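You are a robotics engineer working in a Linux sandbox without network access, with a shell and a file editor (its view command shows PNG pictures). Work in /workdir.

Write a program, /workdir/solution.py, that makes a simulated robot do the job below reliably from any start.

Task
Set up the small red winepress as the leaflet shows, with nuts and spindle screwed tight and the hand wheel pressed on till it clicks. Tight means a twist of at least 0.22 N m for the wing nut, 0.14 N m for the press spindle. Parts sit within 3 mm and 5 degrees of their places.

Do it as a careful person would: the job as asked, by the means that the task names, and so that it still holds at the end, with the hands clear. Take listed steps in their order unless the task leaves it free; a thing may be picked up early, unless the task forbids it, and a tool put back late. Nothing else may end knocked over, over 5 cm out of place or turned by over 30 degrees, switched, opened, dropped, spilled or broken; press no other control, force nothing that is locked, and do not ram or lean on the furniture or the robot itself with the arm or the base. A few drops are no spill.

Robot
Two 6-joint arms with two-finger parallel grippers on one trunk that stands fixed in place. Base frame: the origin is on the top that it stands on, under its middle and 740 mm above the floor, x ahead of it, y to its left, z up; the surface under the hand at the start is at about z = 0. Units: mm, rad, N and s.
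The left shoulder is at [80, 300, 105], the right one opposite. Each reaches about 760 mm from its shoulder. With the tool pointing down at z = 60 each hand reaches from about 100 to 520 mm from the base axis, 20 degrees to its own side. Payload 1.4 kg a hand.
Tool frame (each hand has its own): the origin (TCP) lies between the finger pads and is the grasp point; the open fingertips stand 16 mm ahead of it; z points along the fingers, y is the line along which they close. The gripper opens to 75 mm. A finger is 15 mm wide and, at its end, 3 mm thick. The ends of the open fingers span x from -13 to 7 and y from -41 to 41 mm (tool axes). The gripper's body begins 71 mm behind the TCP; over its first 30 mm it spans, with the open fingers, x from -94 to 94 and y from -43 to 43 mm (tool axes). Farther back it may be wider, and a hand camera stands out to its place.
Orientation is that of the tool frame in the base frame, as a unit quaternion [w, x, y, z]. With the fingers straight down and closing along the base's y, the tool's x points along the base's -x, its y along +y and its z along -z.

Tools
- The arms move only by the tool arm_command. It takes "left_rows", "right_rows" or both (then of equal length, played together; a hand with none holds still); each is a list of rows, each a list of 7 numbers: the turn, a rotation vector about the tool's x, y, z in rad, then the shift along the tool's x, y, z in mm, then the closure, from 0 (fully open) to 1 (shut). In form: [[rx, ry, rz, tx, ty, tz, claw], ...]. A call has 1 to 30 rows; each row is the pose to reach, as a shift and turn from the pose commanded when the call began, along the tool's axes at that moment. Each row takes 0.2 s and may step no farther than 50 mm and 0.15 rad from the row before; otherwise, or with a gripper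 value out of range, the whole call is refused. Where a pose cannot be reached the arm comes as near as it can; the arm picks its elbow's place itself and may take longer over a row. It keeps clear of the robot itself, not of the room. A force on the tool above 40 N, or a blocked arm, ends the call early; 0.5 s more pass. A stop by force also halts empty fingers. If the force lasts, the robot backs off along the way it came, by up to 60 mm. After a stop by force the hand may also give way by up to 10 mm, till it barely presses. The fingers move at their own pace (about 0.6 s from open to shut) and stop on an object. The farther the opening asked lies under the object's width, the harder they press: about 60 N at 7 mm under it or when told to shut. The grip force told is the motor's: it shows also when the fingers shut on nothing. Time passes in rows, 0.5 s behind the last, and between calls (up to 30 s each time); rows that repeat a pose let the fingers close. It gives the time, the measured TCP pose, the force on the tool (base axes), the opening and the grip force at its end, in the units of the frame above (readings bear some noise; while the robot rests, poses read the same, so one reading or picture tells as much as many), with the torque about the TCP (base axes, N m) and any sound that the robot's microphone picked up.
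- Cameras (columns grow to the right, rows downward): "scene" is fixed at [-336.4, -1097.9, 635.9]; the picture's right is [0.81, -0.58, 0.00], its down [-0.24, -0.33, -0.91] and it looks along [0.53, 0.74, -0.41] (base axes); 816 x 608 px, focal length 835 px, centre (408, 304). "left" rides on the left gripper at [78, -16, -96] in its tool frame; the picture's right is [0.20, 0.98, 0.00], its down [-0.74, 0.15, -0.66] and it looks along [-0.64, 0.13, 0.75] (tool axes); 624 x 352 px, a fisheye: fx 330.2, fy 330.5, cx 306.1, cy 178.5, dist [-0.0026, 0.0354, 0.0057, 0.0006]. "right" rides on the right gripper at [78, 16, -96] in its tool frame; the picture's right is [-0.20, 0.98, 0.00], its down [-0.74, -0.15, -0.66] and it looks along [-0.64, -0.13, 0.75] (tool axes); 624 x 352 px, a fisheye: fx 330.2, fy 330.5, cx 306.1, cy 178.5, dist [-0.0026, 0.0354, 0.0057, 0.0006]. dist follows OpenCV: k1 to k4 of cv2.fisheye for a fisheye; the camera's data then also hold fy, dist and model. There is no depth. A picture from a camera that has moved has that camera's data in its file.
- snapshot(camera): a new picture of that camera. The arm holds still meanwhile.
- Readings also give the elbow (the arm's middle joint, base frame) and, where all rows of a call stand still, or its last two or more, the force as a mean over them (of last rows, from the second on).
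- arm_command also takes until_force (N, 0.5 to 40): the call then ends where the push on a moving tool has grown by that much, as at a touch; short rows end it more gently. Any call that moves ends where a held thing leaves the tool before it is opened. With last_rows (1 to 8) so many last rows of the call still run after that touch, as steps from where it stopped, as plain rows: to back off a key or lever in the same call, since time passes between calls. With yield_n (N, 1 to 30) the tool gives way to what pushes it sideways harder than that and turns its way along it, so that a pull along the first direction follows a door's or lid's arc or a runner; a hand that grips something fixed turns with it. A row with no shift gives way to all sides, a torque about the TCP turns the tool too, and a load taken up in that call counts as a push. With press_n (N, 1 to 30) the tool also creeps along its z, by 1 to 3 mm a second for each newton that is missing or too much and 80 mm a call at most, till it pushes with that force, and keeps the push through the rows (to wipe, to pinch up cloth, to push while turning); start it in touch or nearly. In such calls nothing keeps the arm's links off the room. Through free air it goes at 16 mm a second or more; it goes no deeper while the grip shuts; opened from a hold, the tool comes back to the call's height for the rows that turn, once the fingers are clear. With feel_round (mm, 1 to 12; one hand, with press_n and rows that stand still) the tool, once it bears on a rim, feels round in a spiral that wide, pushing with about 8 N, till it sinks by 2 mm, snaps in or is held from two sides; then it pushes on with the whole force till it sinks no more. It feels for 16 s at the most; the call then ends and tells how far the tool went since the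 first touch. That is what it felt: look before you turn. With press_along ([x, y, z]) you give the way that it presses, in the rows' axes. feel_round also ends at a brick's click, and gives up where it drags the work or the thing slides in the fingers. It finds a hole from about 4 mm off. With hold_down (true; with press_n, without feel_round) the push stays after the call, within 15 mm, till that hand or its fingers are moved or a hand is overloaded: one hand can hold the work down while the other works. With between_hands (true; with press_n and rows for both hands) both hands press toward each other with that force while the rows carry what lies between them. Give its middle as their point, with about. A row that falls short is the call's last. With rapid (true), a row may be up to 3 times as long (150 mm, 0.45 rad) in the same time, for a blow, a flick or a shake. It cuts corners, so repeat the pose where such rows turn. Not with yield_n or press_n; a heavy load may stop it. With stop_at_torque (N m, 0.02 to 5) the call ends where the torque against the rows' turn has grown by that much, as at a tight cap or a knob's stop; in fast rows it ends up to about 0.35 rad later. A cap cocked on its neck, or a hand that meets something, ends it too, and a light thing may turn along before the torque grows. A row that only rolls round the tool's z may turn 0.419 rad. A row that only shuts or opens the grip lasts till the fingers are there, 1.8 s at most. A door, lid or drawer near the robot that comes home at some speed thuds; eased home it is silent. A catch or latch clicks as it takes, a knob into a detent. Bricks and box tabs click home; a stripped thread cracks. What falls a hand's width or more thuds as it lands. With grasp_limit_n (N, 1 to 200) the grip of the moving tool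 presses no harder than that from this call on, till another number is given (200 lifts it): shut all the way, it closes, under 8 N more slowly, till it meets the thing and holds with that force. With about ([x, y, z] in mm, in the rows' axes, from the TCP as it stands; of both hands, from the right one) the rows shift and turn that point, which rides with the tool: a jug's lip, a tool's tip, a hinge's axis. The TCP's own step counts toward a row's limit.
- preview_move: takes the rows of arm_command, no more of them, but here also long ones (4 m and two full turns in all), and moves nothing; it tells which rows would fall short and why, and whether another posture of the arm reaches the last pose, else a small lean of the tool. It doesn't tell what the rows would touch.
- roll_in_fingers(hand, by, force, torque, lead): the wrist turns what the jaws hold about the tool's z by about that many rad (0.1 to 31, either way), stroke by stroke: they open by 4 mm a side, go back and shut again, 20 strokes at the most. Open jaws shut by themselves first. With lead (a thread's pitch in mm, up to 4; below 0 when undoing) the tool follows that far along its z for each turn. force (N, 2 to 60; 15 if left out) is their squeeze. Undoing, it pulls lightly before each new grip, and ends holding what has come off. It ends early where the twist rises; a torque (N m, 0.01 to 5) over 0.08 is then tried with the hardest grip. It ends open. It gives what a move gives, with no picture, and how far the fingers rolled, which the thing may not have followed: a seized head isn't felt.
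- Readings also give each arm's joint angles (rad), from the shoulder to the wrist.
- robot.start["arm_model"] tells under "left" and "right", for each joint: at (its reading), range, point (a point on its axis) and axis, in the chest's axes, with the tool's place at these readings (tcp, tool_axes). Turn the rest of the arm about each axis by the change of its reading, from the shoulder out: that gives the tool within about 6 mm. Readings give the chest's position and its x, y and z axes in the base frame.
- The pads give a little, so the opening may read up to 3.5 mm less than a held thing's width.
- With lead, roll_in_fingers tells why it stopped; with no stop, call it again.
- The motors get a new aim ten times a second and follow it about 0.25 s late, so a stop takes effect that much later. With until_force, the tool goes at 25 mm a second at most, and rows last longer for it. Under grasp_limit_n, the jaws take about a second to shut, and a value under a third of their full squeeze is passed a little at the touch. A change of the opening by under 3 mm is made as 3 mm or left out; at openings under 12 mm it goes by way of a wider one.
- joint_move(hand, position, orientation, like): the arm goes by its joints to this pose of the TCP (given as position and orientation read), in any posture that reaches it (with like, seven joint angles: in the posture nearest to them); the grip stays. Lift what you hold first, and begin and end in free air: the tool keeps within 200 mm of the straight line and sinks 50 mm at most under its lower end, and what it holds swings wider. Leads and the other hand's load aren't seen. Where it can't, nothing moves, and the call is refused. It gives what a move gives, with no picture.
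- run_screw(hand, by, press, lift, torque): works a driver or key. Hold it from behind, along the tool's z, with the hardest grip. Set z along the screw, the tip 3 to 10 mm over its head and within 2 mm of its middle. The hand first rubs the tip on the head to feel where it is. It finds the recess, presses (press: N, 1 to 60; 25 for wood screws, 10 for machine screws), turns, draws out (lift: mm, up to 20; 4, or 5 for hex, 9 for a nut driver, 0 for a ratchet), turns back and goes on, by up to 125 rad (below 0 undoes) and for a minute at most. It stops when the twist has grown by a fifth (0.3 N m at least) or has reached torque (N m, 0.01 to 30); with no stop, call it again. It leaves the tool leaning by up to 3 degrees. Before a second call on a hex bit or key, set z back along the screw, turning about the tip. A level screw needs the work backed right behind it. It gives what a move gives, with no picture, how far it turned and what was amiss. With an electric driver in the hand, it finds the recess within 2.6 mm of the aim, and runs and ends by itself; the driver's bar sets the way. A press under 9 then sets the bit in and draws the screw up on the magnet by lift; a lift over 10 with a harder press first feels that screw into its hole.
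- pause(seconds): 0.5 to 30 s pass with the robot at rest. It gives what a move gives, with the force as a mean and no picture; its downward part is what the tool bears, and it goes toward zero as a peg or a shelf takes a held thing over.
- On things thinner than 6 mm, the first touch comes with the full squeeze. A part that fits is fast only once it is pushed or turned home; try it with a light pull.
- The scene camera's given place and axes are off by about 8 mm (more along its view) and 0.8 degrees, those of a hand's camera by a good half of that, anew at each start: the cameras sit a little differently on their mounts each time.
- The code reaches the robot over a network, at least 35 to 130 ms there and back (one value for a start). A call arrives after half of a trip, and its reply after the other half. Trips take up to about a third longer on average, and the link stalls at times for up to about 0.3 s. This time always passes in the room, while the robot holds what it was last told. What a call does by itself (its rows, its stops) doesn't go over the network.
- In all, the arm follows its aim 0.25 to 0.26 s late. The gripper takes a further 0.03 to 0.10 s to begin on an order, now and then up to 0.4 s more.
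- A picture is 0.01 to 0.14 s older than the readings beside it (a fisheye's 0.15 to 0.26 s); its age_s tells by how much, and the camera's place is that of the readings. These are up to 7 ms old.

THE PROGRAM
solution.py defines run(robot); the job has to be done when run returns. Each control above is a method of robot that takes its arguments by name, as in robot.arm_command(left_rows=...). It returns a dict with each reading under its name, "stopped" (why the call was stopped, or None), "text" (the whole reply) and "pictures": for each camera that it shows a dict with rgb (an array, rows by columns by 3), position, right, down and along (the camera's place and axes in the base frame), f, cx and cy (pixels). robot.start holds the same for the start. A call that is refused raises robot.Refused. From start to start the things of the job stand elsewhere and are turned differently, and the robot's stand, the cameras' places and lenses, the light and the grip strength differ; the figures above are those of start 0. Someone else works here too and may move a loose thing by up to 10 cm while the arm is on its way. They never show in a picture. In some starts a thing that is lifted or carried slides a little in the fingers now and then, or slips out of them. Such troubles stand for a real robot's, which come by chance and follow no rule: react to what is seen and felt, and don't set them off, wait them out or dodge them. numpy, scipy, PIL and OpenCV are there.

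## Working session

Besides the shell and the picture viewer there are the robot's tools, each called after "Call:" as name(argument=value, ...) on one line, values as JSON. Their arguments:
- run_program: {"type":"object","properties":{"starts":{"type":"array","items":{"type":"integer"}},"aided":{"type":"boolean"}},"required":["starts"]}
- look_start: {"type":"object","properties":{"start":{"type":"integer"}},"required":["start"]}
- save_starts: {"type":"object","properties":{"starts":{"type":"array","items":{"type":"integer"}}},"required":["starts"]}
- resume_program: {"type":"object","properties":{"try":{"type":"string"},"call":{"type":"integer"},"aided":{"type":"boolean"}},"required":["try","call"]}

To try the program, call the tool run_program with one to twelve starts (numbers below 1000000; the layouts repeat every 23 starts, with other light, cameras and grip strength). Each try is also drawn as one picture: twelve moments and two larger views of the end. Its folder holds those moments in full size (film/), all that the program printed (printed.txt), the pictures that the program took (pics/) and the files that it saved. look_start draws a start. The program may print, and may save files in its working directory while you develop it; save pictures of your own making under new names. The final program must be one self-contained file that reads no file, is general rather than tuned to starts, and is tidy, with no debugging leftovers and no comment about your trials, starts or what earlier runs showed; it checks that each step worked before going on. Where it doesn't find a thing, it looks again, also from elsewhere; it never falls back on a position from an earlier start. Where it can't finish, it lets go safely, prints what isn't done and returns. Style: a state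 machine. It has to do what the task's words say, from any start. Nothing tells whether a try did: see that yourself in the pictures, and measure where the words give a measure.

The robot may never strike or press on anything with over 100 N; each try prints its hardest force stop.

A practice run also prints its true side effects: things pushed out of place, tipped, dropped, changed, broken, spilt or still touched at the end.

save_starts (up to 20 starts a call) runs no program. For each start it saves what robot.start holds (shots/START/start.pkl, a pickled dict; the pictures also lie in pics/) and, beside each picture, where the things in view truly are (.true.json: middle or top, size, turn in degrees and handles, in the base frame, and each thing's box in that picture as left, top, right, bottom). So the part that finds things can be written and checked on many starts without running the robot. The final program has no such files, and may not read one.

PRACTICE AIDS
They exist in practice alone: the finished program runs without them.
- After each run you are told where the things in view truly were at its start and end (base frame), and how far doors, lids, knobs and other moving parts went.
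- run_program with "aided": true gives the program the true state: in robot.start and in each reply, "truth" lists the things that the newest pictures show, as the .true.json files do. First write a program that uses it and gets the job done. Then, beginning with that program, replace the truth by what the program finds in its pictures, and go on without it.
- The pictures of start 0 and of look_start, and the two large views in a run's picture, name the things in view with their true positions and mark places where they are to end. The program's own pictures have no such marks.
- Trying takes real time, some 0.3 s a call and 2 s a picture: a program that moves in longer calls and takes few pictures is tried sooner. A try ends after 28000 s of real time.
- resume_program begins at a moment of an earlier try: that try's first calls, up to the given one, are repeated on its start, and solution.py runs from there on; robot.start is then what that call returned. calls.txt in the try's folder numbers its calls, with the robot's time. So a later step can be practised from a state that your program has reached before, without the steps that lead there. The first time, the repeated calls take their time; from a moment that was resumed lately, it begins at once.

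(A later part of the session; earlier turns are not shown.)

View /workdir/v/a.png

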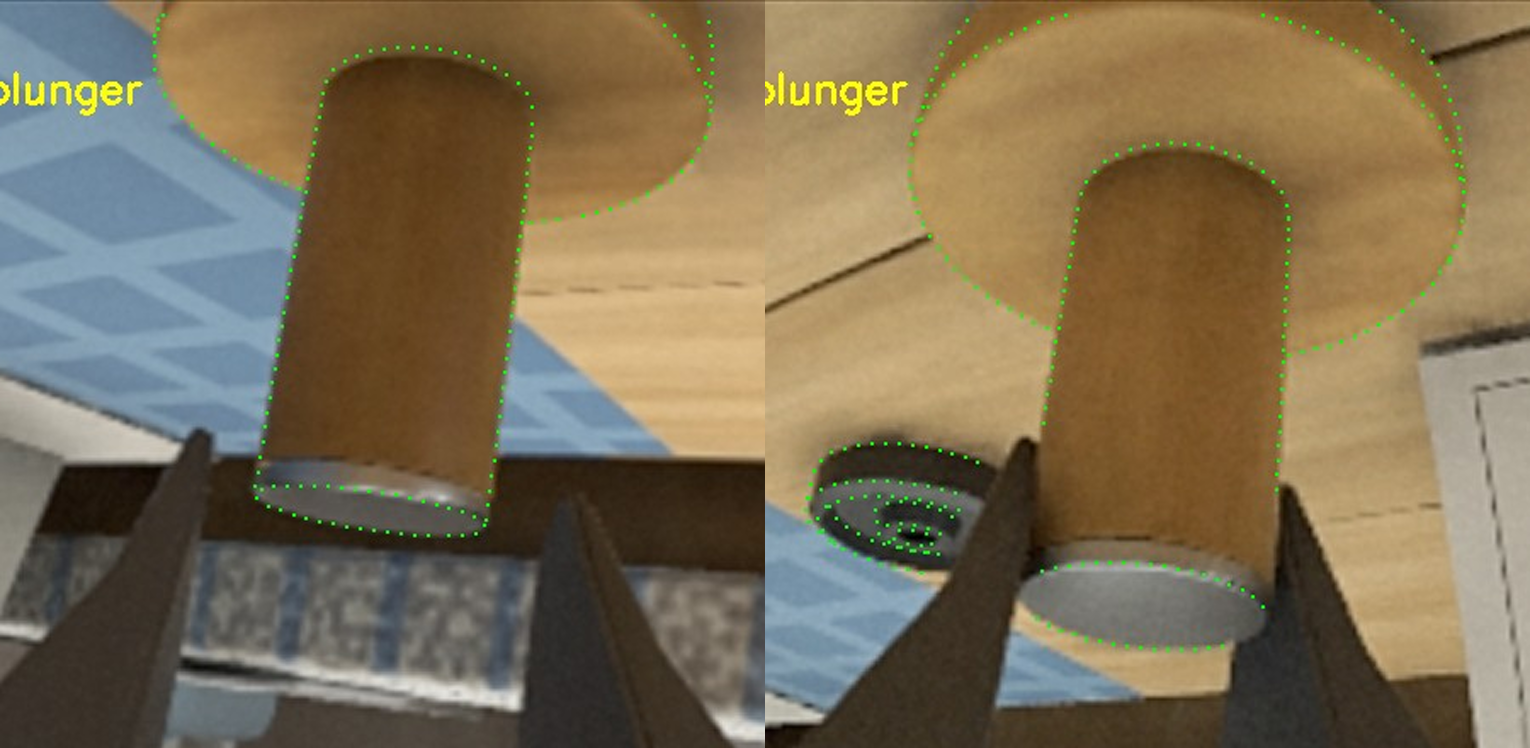

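```bash
cd /workdir; wc -l src/*.py; cat src/10_geometry.py src/20_shapes.py src/30_belief.py
```

```text
   163 src/10_geometry.py
   242 src/20_shapes.py
   155 src/30_belief.py
   238 src/40_vision.py
   249 src/50_search.py
   188 src/60_arm.py
   211 src/70_scene.py
   138 src/75_paths.py
   145 src/78_parts.py
   237 src/80_plans.py
   316 src/85_hands.py
   267 src/90_job.py
  2549 total
import enum
import functools
import itertools
import types
import typing

import cv2
import numpy as np
from scipy.sparse.csgraph import dijkstra
from scipy.spatial.transform import Rotation

# ---------------------------------------------------------------------------
# Rigid motions (4 x 4 matrices in mm; most functions also take stacks of them)
# ---------------------------------------------------------------------------

UP = np.array([0.0, 0.0, 1.0])
DEG = np.pi / 180
inv = np.linalg.inv


def norm(v):
    return np.linalg.norm(v, axis=-1)


def unit(v):
    return v / (norm(v)[..., None] + 1e-12)


def shift(x=0.0, y=0.0, z=0.0):
    x, y, z = np.broadcast_arrays(x, y, z)
    T = np.tile(np.eye(4), x.shape + (1, 1))
    T[..., 0, 3], T[..., 1, 3], T[..., 2, 3] = x, y, z
    return T


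def turn(axis, angle):
    angle = np.asarray(angle, float)
    i, j = (axis + 1) % 3, (axis + 2) % 3
    T = np.tile(np.eye(4), angle.shape + (1, 1))
    T[..., i, i] = T[..., j, j] = np.cos(angle)
    T[..., j, i], T[..., i, j] = np.sin(angle), -np.sin(angle)
    return T


def motion(v):
    """The motion of a six-vector: shift, then rotation vector."""
    v = np.asarray(v, float)
    T = shift(v[..., 0], v[..., 1], v[..., 2])
    R = Rotation.from_rotvec(np.array(v[..., 3:]).reshape(-1, 3)).as_matrix()
    T[..., :3, :3] = R.reshape(v.shape[:-1] + (3, 3))
    return T


def six_vector(T):
    w = Rotation.from_matrix(T[..., :3, :3].reshape(-1, 3, 3)).as_rotvec()
    return np.concatenate([T[..., :3, 3], w.reshape(T.shape[:-2] + (3,))], -1)


def apply(T, points):
    points = np.asarray(points)
    origin = T[..., None, :3, 3] if points.ndim > 1 else T[..., :3, 3]
    return points @ np.swapaxes(T[..., :3, :3], -1, -2) + origin


def adjoint(T):
    """Carries a small motion (a six-vector) from T's frame into its parent's."""
    R = T[:3, :3]
    return np.block([[R, np.cross(T[:3, 3], R.T).T], [np.zeros((3, 3)), R]])


def about(point, T):
    """The motion T, carried out about a point."""
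    return shift(*point) @ T @ shift(*-np.asarray(point, float))


def between(A, B, part):
    """Poses on the straight way from A to B."""
    return A @ motion(np.multiply.outer(part, six_vector(inv(A) @ B)))


def heading(v):
    return np.arctan2(v[..., 1], v[..., 0])


def angle_between(a, b):
    return np.arccos(np.clip((unit(a) * unit(b)).sum(-1), -1, 1))


def wrap(angle, period=2 * np.pi):
    return (angle + period / 2) % period - period / 2


def lattice(*axes):
    return np.stack(np.meshgrid(*axes, indexing="ij"), -1).reshape(-1, len(axes))


def span(reach, step):
    n = int(round(reach / step))
    return np.arange(-n, n + 1) * float(step)


# ---------------------------------------------------------------------------
# Kinematics. `side` is +1 for the left arm and -1 for the right one.
# ---------------------------------------------------------------------------

JOINT_AXIS = (2, 1, 1, 1, 0, 2)
JOINT_LOW = np.array([-2.5, -1.535, 0.36, -1.535, -1.45, -2.059])
JOINT_HIGH = np.array([2.5, 2.059, 3.054, 1.535, 1.45, 2.059])
TCP_OFFSET = np.array([44.0, 0.0, 166.3])
LINK_MASSES = ((1, (0, 0, 132), 1.4), (2, (-55, 0, 125), 1.0), (3, (0, 0, 50), 0.45),
               (4, (0, 0, 0), 0.4), (5, (10, 0, 70), 0.8))


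def links(q, side):
    """The frames of the six joints and of the tool."""
    q = np.asarray(q, float)
    steps = ((60, 300 * side, 0), (20, 0, 105), (0, 0, 264), (-60, 0, 245), (0, 0, 74), (0, 0, 0))
    frames, T = [], np.eye(4)
    for j, step in enumerate(steps):
        T = T @ shift(*step) @ turn(JOINT_AXIS[j], q[..., j])
        frames.append(T)
    return frames + [T @ shift(*TCP_OFFSET)]


def forward(q, side):
    return links(q, side)[-1]


def inverse(T, side):
    """Joint angles for a tool pose; out of reach, they break the elbow's limit."""
    R = T[..., :3, :3]
    wrist = T[..., :3, 3] - R @ TCP_OFFSET - [60, 300 * side, 105]
    q1 = heading(wrist)
    A = turn(2, -q1)[..., :3, :3] @ R
    q5 = -np.arcsin(np.clip(A[..., 1, 2], -1, 1))
    q6 = np.arctan2(A[..., 1, 0], A[..., 1, 1])
    pitch = np.arctan2(A[..., 0, 2], A[..., 2, 2])
    r = norm(wrist[..., :2]) - 20 - 74 * np.sin(pitch)
    z = wrist[..., 2] - 74 * np.cos(pitch)
    upper, fore = 264.0, np.hypot(245, 60)
    bend = np.arccos(np.clip((r * r + z * z - upper ** 2 - fore ** 2) / (2 * upper * fore), -1, 1))
    q2 = np.arctan2(r, z) - np.arctan2(fore * np.sin(bend), upper + fore * np.cos(bend))
    q3 = bend + np.arctan2(60, 245)
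    return np.stack([q1, q2, q3, wrap(pitch - q2 - q3), q5, q6], -1)


def joint_room(q):
    return np.minimum(q - JOINT_LOW, JOINT_HIGH - q).min(-1)


def jacobian(frames, point):
    """Rows per joint: the speed of a point on the tool, and the rate of turning."""
    axes = np.stack([frames[j][..., :3, JOINT_AXIS[j]] for j in range(6)], -2)
    levers = np.stack([point - frames[j][..., :3, 3] for j in range(6)], -2)
    return np.concatenate([np.cross(axes, levers), axes], -1)


def gravity_torque(q):
    frames, torque = links(q, 0), np.zeros(np.shape(q))
    for link, centre, mass in LINK_MASSES:
        rise = jacobian(frames, apply(frames[link], centre))[..., :link + 1, 2]
        torque[..., :link + 1] -= 9.81e-3 * mass * rise
    return torque
# ---------------------------------------------------------------------------
# Shapes of the parts and of the gripper
# ---------------------------------------------------------------------------

def polygon(radius, z, corners, at=(0, 0)):
    """A level regular polygon. Up to eight corners, the radius is that of its flats."""
    a = (np.arange(corners) + 0.5) * 2 * np.pi / corners
    r = radius / np.cos(np.pi / corners) if corners <= 8 else radius
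    return np.c_[at[0] + r * np.cos(a), at[1] + r * np.sin(a), np.full(corners, float(z))]


def rectangle(a, b, z, at=(0, 0)):
    return np.array([(a, b, z), (-a, b, z), (-a, -b, z), (a, -b, z)], float) + [*at, 0]


class Shape:
    """A rigid body: triangles that hide things, edges that show, solids to keep clear of."""

    def __init__(self):
        self.triangles = np.zeros((0, 3, 3))
        self.ends = np.zeros((0, 2, 3))
        self.normals = np.zeros((0, 2, 3))
        self.sharp = np.zeros(0, bool)
        self.solids = []

    def middle(self):
        return (self.ends.min((0, 1)) + self.ends.max((0, 1))) / 2

    def radius(self):
        return norm(self.ends - self.middle).max()

    def skin(self):
        """Points spread evenly over the surface."""
        a, b, c = np.swapaxes(self.triangles, 0, 1)
        areas = np.cumsum(norm(np.cross(b - a, c - a)))
        faces = np.searchsorted(areas, (np.arange(150) + 0.5) / 150 * areas[-1])
        return np.einsum("pk,pkd->pd", np.random.default_rng(0).dirichlet([1, 1, 1], 150), self.triangles[faces])

    def add_edges(self, a, b, n1, n2, sharp):
        self.ends = np.r_[self.ends, np.stack([a, b], 1)]
        self.normals = np.r_[self.normals, np.stack([n1 + 0 * a, n2 + 0 * a], 1)]
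        self.sharp = np.r_[self.sharp, sharp | np.zeros(len(a), bool)]

    def loft(self, rings, closed=False, T=np.eye(4), unseen=()):
        """Skins a stack of rings; the last joins the first if closed, else both get a lid."""
        rings = apply(T, np.array(rings, float))
        if closed:
            low, high = rings, np.roll(rings, -1, 0)
        else:
            first, last = (0 * ring + ring.mean(0) for ring in rings[[0, -1]])
            low, high = np.r_[[first], rings], np.r_[rings, [last]]
        low_next, high_next = np.roll(low, -1, 1), np.roll(high, -1, 1)
        normals = unit(np.cross(high_next - low, high - low_next))
        faces = np.r_[np.stack([low, low_next, high_next], 2), np.stack([low, high_next, high], 2)]
        faces = faces.reshape(-1, 3, 3)
        areas = norm(np.cross(faces[:, 1] - faces[:, 0], faces[:, 2] - faces[:, 0]))
        self.triangles = np.r_[self.triangles, faces[areas > 1e-6]]
        for k, ring in enumerate(rings):
            n1, n2 = normals[[k - 1, k] if closed else [k, k + 1]]
            if k not in unseen:
                self.add_edges(ring, np.roll(ring, -1, 0), n1, n2, (n1 * n2).sum(1) < 0.85)
        for a, b, n1 in zip(low, high, normals):
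            n2 = np.roll(n1, 1, 0)
            if np.ptp(n1, axis=0).max() > 0.05:
                self.add_edges(a, b, n1, n2, (n1 * n2).sum(1) < 0.85)
        return self

    def lathe(self, profile, corners=24, at=(0, 0), closed=False, unseen=()):
        self.loft([polygon(r, z, corners, at) for r, z in profile], closed, unseen=unseen)
        return self

    def box(self, a, b, z0, z1, at=(0, 0), T=np.eye(4)):
        self.loft([rectangle(a, b, z0, at), rectangle(a, b, z1, at)], T=T)
        return self.brick(a, b, z0, z1, at, T)

    def mark(self, ring, T=np.eye(4)):
        """A line on a face that looks up, such as the rim of a hole."""
        ring = apply(T, ring)
        self.add_edges(ring, np.roll(ring, -1, 0), T[:3, 2], T[:3, 2], True)
        return self

    def brick(self, a, b, z0, z1, at=(0, 0), T=np.eye(4)):
        self.solids.append((inv(T @ shift(*at, (z0 + z1) / 2)), np.array([a, b, (z1 - z0) / 2]), None))
        return self

    def tube(self, r0, r1, z0, z1, at=(0, 0)):
        r0 = r0 or -r1
        half = np.array([r1 - r0, z1 - z0]) / 2
        self.solids.append((inv(shift(*at, (z0 + z1) / 2)), half, (r0 + r1) / 2))
        return self

    def distance(self, points):
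        """Signed distance of points, in the shape's frame, from its solids."""
        nearest = np.inf
        for into, half, radius in self.solids:
            p = points @ into[:3, :3].T + into[:3, 3]
            if radius is not None:
                p = np.stack([np.hypot(p[..., 0], p[..., 1]) - radius, p[..., 2]], -1)
            out = np.abs(p) - half
            nearest = np.minimum(nearest, norm(np.maximum(out, 0)) + np.minimum(out.max(-1), 0))
        return nearest


POST_Y, SHOULDER_Z, STUD_TOP = 90.0, 166.3, 192.0
TRAY_FLOOR, PLATE_TOP, BOARD_TOP, WEB_TOP = 56.0, 60.0, 6.0, 9.0
BEAKER_SPOT, SPOT_TOP = (-90.0, -90.0), 7.0
SLOT_RADIUS, RING_HEIGHT, STAVE_LENGTH = 47.4, 22.0, 90.0
HOOP_SKIRT, YOKE_HEIGHT, PLUNGER_HEIGHT, PARCEL_HEIGHT = 13.0, 14.0, 66.0, 36.0
SHANK_LENGTH, HEX_TOP, PEG_TOP = 48.1, 64.2, 78.0
LEAFLET_LEAN = turn(1, -60 * DEG)
RACK_PLACES = [shift(x, y, 6.0) for x in (-64.5, -21.5, 21.5, 64.5) for y in (-29.25, 29.25)]


def make_press():
    press = Shape().lathe([(78, 52), (78, 66), (74, 66), (74, TRAY_FLOOR)], 48)
    press.lathe([(37.4, TRAY_FLOOR), (37.4, PLATE_TOP)], 8)
    press.tube(0, 78, 0, TRAY_FLOOR).tube(74, 78, 52, 66).box(15, 103, 33, 48)
    for y in (-POST_Y, POST_Y):
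        press.lathe([(7.4, 48), (7.4, SHOULDER_Z), (4, SHOULDER_Z), (4, STUD_TOP)], 20, (0, y))
        press.tube(0, 7.4, 48, SHOULDER_Z, (0, y)).tube(0, 4, SHOULDER_Z, STUD_TOP, (0, y))
    press.box(15, 8.6, 51, 63, (93, 0), turn(2, -135 * DEG))
    press.box(96.6, 115.6, 0, BOARD_TOP, (-27, -8))
    for radius in (28.5, 30.5):
        press.mark(polygon(radius, BOARD_TOP, 32, BEAKER_SPOT))
    return press


def make_ring():
    ring = Shape().lathe([(56.6, 0), (56.6, RING_HEIGHT), (38, RING_HEIGHT), (38, 0)], 8, closed=True)
    for k in range(8):
        ring.mark(rectangle(6.3, 13.3, RING_HEIGHT, (SLOT_RADIUS, 0)), turn(2, k * np.pi / 4))
    return ring.tube(39, 59, 0, RING_HEIGHT)


def make_hoop():
    profile = [(57.9, 0), (57.9, 17), (42.9, 17), (42.9, HOOP_SKIRT), (54.5, HOOP_SKIRT), (54.5, 0)]
    return Shape().lathe(profile, 8, closed=True, unseen=(3, 4, 5)).tube(44, 60, 0, 17)


def make_yoke():
    yoke = Shape().box(104.7, 13.9, 0, YOKE_HEIGHT).mark(polygon(7.9, YOKE_HEIGHT, 16))
    for x in (-POST_Y, POST_Y):
        yoke.mark(polygon(4.9, YOKE_HEIGHT, 16, (x, 0)))
    return yoke


def make_nut():
    nut = Shape().lathe([(8.4, 0), (8.4, 11.1), (4.2, 11.1), (4.2, 0)], 20, closed=True)
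    wing = np.array([(7.3, 3), (18.8, 8.4), (18.8, 21.8), (12, 21.8), (7.3, 11.6)])
    for angle in (0, np.pi):
        faces = [np.c_[wing, np.full(5, side)] for side in (-1.8, 1.8)]
        nut.loft(faces, T=turn(2, angle) @ turn(0, np.pi / 2))
    return nut.tube(0, 8.4, 0, 11.1).brick(18.8, 1.8, 7, 21.8)


def make_spindle():
    spindle = Shape().lathe([(6.9, 0), (6.9, SHANK_LENGTH)], 20).tube(0, 7, 0, PEG_TOP)
    spindle.lathe([(13, SHANK_LENGTH), (13, HEX_TOP)], 6).tube(0, 14, SHANK_LENGTH, HEX_TOP)
    return spindle.lathe([(4, HEX_TOP), (4, PEG_TOP - 1)], 20)


def make_wheel():
    profile = [(29, 2), (29, 12), (25, 14), (23, WEB_TOP), (11, WEB_TOP), (9, 14), (5.3, 14), (5.3, 0)]
    return Shape().lathe(profile, 32, closed=True, unseen=(7,)).tube(0, 29, 0, 13)


def make_rack(stave_places=()):
    rack = Shape().box(85.9, 54, 0, 25.7)
    for place in stave_places:
        rack.box(6, 13, 20, STAVE_LENGTH, T=place)
    return rack


SHAPES = {
    "press": make_press(),
    "ring": make_ring(),
    "hoop": make_hoop(),
    "yoke": make_yoke(),
    "nut": make_nut(),
    "spindle": make_spindle(),
    "wheel": make_wheel(),
    "stave": Shape().loft([rectangle(3.6, 10.6, 0), rectangle(6, 13, 2.4), rectangle(6, 13, STAVE_LENGTH)])
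                    .brick(6, 13, 0, STAVE_LENGTH),
    "beaker": Shape().lathe([(25.5, 0), (27.1, 40), (24, 40), (22, 4)], 32, unseen=(3,)).tube(0, 26.5, 0, 40),
    "parcel": Shape().lathe([(25.4, 0), (29.1, 7.6), (29.2, 28.4), (25.4, PARCEL_HEIGHT)])
                     .tube(0, 29, 0, PARCEL_HEIGHT),
    "plunger": Shape().lathe([(36.8, 0), (36.8, 10.3), (13.9, 10.3), (13.9, PLUNGER_HEIGHT)], 32)
                      .tube(0, 36.8, 0, 10.3).tube(0, 13.9, 0, PLUNGER_HEIGHT),
    "block": Shape().box(26.8, 26.8, 0, 34).mark(polygon(8, 34, 16)),
    "rack": make_rack(),
    "leaflet": Shape().box(168, 211, -3, 0, (168, 0), LEAFLET_LEAN).brick(168, 211, -40, 0, (168, 0), LEAFLET_LEAN),
}

FINGER_SECTIONS = ((-71, -65, -8, 4.5, 25), (-60, -65, 7, 5, 25), (-51, -64.8, 6.5, 3.35, 24.4),
                   (-10.5, -28.8, 6.5, 0.8, 7.6), (16, -5.1, 6.5, -0.1, 2.9))


def make_finger(side, sections, grown=0.0):
    """Sections along the tool's z give the finger's back, front, inner and outer faces."""
    rings = np.array([[(front + grown, outer + grown, z), (0.6 * back if z < 16 else back, outer + grown, z),
                       (back - grown, inner - grown, z), (front + grown, inner - grown, z)]
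                      for z, back, front, inner, outer in sections], float) * [1, side, 1]
    rings[-1, :, 2] += grown
    return Shape().loft(rings[:, ::side], unseen=(0,))


FINGERS = {side: make_finger(side, FINGER_SECTIONS[2:]) for side in (1, -1)}
THICK_FINGERS = {side: make_finger(side, FINGER_SECTIONS, 1.5) for side in (1, -1)}
GRIPPER_BODY = Shape().box(45, 70, -100, -62, (-36, 0))


def gripper_triangles(opening):
    fingers = [THICK_FINGERS[side].triangles + [0, side * opening / 2, 0] for side in (1, -1)]
    return np.concatenate([GRIPPER_BODY.triangles, *fingers])


def make_finger_balls():
    """Balls (x, y, z, radius) on the faces of the finger on the +y side, with the gripper shut."""
    sections = np.array(FINGER_SECTIONS)
    balls = []
    for z in (16, 10, 3, -4, -11, -20, -30, -40, -51, -61, -70):
        _, _, front, inner, outer = (np.interp(z, sections[:, 0], column) for column in sections.T)
        back = np.interp(z, (-68, -10.5, 16), (-94, -28.8, -5))
        for x in np.linspace(back, front, int((front - back) / 11) + 2):
            balls += [(x, y, z, max(0, -z) / 30) for y in (inner, outer)]
    return np.array(balls)


FINGER_BALLS = make_finger_balls()
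HAND_BALLS = np.array([(x, y, -80, 17) for x in (-76, -44, -12) for y in (-30, 0, 30)]
                      + [(-44, 0, z, 38) for z in (-110, -140, -170)] + [(20, 0, -118, 14), (50, 0, -108, 14)])
CAMERA_BALL = np.array([82, -16, -101, 23])
LINK_BALLS = {1: np.array([(0, 0, z, 48) for z in (130, 200, 264)]),
              2: np.array([(-30, 0, 25, 48)] + [(-60, 0, z, 36) for z in (70, 115, 160, 205)]),
              3: np.array([(0, 0, 0, 48), (-30, 0, 40, 42), (-58, 0, 74, 42)])}
UPPER_ARM = Shape().tube(0, 57, -40, 280)
STAND = Shape().tube(0, 52, 0, 800)
for base_y in (-300, 300):
    STAND.tube(0, 58, 0, 150, (60, base_y)).brick(38, 102, 0, 10, (50, base_y))
# ---------------------------------------------------------------------------
# What is known about the arms and the things: one Gaussian over a tree of frames
# ---------------------------------------------------------------------------

class Unknown:
    """A pose or a list of numbers that the belief estimates."""

    def __init__(self, value, at):
        self.value, self.at = value, at


class Belief:
    def __init__(self):
        self.unknowns = []
        self.cov = np.zeros((0, 0))

    def add(self, value, spread):
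        size = len(self.cov)
        self.unknowns.append(Unknown(value, slice(size, size + len(spread))))
        self.cov = np.pad(self.cov, (0, len(spread)))
        self.reset(self.unknowns[-1], value, spread)
        return self.unknowns[-1]

    def drop_after(self, count):
        del self.unknowns[count:]
        size = self.unknowns[-1].at.stop
        self.cov = self.cov[:size, :size]

    def reset(self, unknown, value, spread):
        unknown.value = value
        self.cov[unknown.at] = self.cov[:, unknown.at] = 0
        self.loosen(unknown, spread)

    def loosen(self, unknown, spread):
        """Adds doubt: standard deviations, or a matrix whose columns are independent errors."""
        root = np.diag(spread) if np.ndim(spread) == 1 else spread
        self.cov[unknown.at, unknown.at] += root @ root.T

    def fade(self, unknown, kept, spread):
        """Lets a list of numbers drift back toward zero with the given spread."""
        unknown.value = unknown.value * kept
        self.cov[unknown.at] *= kept
        self.cov[:, unknown.at] *= kept
        self.loosen(unknown, np.sqrt(1 - kept ** 2) * spread)

    def save(self):
        return [unknown.value for unknown in self.unknowns], self.cov.copy()

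    def restore(self, saved):
        for unknown, value in zip(self.unknowns, saved[0]):
            unknown.value = value
        self.cov = saved[1].copy()

    def update(self, rounds):
        """Iterated Kalman update. Each round lists (Jacobian, information, gradient) terms."""
        before, size = self.save()[0], len(self.cov)
        change, cov = np.zeros(size), self.cov
        for terms in rounds:
            information, gradient = np.zeros((size, size)), np.zeros(size)
            for G, H, g in terms:
                used = np.flatnonzero(G.any(0))
                information[np.ix_(used, used)] += G[:, used].T @ H @ G[:, used]
                gradient += g @ G
            cov = np.linalg.solve(np.eye(size) + self.cov @ information, self.cov)
            change = cov @ (gradient + information @ change)
            for unknown, value in zip(self.unknowns, before):
                step = change[unknown.at]
                unknown.value = value + step if value.ndim == 1 else value @ motion(step)
        self.cov = (cov + cov.T) / 2


class Frame:
    """A frame whose pose in its parent frame is estimated."""

    def __init__(self, belief, parent, local):
        self.belief, self.parent, self.local = belief, parent, local

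    @property
    def pose(self):
        return self.parent.pose @ self.local.value if self.parent else self.local.value

    def jacobian(self):
        """How the frame moves in the world with each number of the belief."""
        G = self.parent.jacobian() if self.parent else np.zeros((6, len(self.belief.cov)))
        G[:, self.local.at] += adjoint(self.pose)
        return G

    def relative(self, other):
        """This frame as the other sees it, and the Jacobian of that in its own axes."""
        pose = self.pose
        return inv(other.pose) @ pose, adjoint(inv(pose)) @ (self.jacobian() - other.jacobian())


class Tool(Frame):
    """The true tool frame: joint readings plus their offsets, flex under gravity and slack."""

    def __init__(self, base, side, errors, slack, q):
        super().__init__(base.belief, base, None)
        self.side, self.errors, self.slack, self.q = side, errors, slack, q

    def joint_error(self, q):
        offset, flex = self.errors.value.reshape(2, 6)
        return offset + flex * gravity_torque(q) + self.slack.value

    def frames(self, q):
        return self.parent.pose @ np.array(links(q + self.joint_error(q), self.side))

    def pose_at(self, q):
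        return self.parent.pose @ forward(q + self.joint_error(q), self.side)

    def joints_for(self, pose):
        """The joint readings at which the tool truly has this pose."""
        true = inverse(inv(self.parent.pose) @ pose, self.side)
        return true - self.joint_error(true - self.joint_error(true))

    @property
    def pose(self):
        return self.pose_at(self.q)

    def jacobian(self):
        columns = jacobian(self.frames(self.q), np.zeros(3)).T
        G = self.parent.jacobian()
        G[:, self.errors.at] = np.c_[columns, columns * gravity_torque(self.q)]
        G[:, self.slack.at] = columns
        return G


class Thing(Frame):
    """A part, lying on the table, seated on another part or held by a tool."""

    def __init__(self, belief, kind):
        super().__init__(belief, None, belief.add(np.eye(4), np.zeros(6)))
        self.kind, self.shape = kind, SHAPES[kind]
        self.found = self.seated = False
        self.missed_at = []

    @property
    def known(self):
        return self.found and getattr(self.parent, "known", True)

    @property
    def middle(self):
        return apply(self.pose, self.shape.middle)

    def errors(self, spread, frame):
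        """Errors along and about a frame's axes (else the world's, through the middle) in the thing's own."""
        return adjoint(inv(self.pose) @ (shift(*self.middle) if frame is None else frame)) * spread

    def put(self, pose, spread, parent=None, frame=None):
        self.parent, self.found = parent, True
        self.local.value = inv(parent.pose) @ pose if parent else pose
        self.belief.reset(self.local, self.local.value, self.errors(spread, frame))

    def loosen(self, spread, frame=None):
        self.belief.loosen(self.local, self.errors(spread, frame))
```

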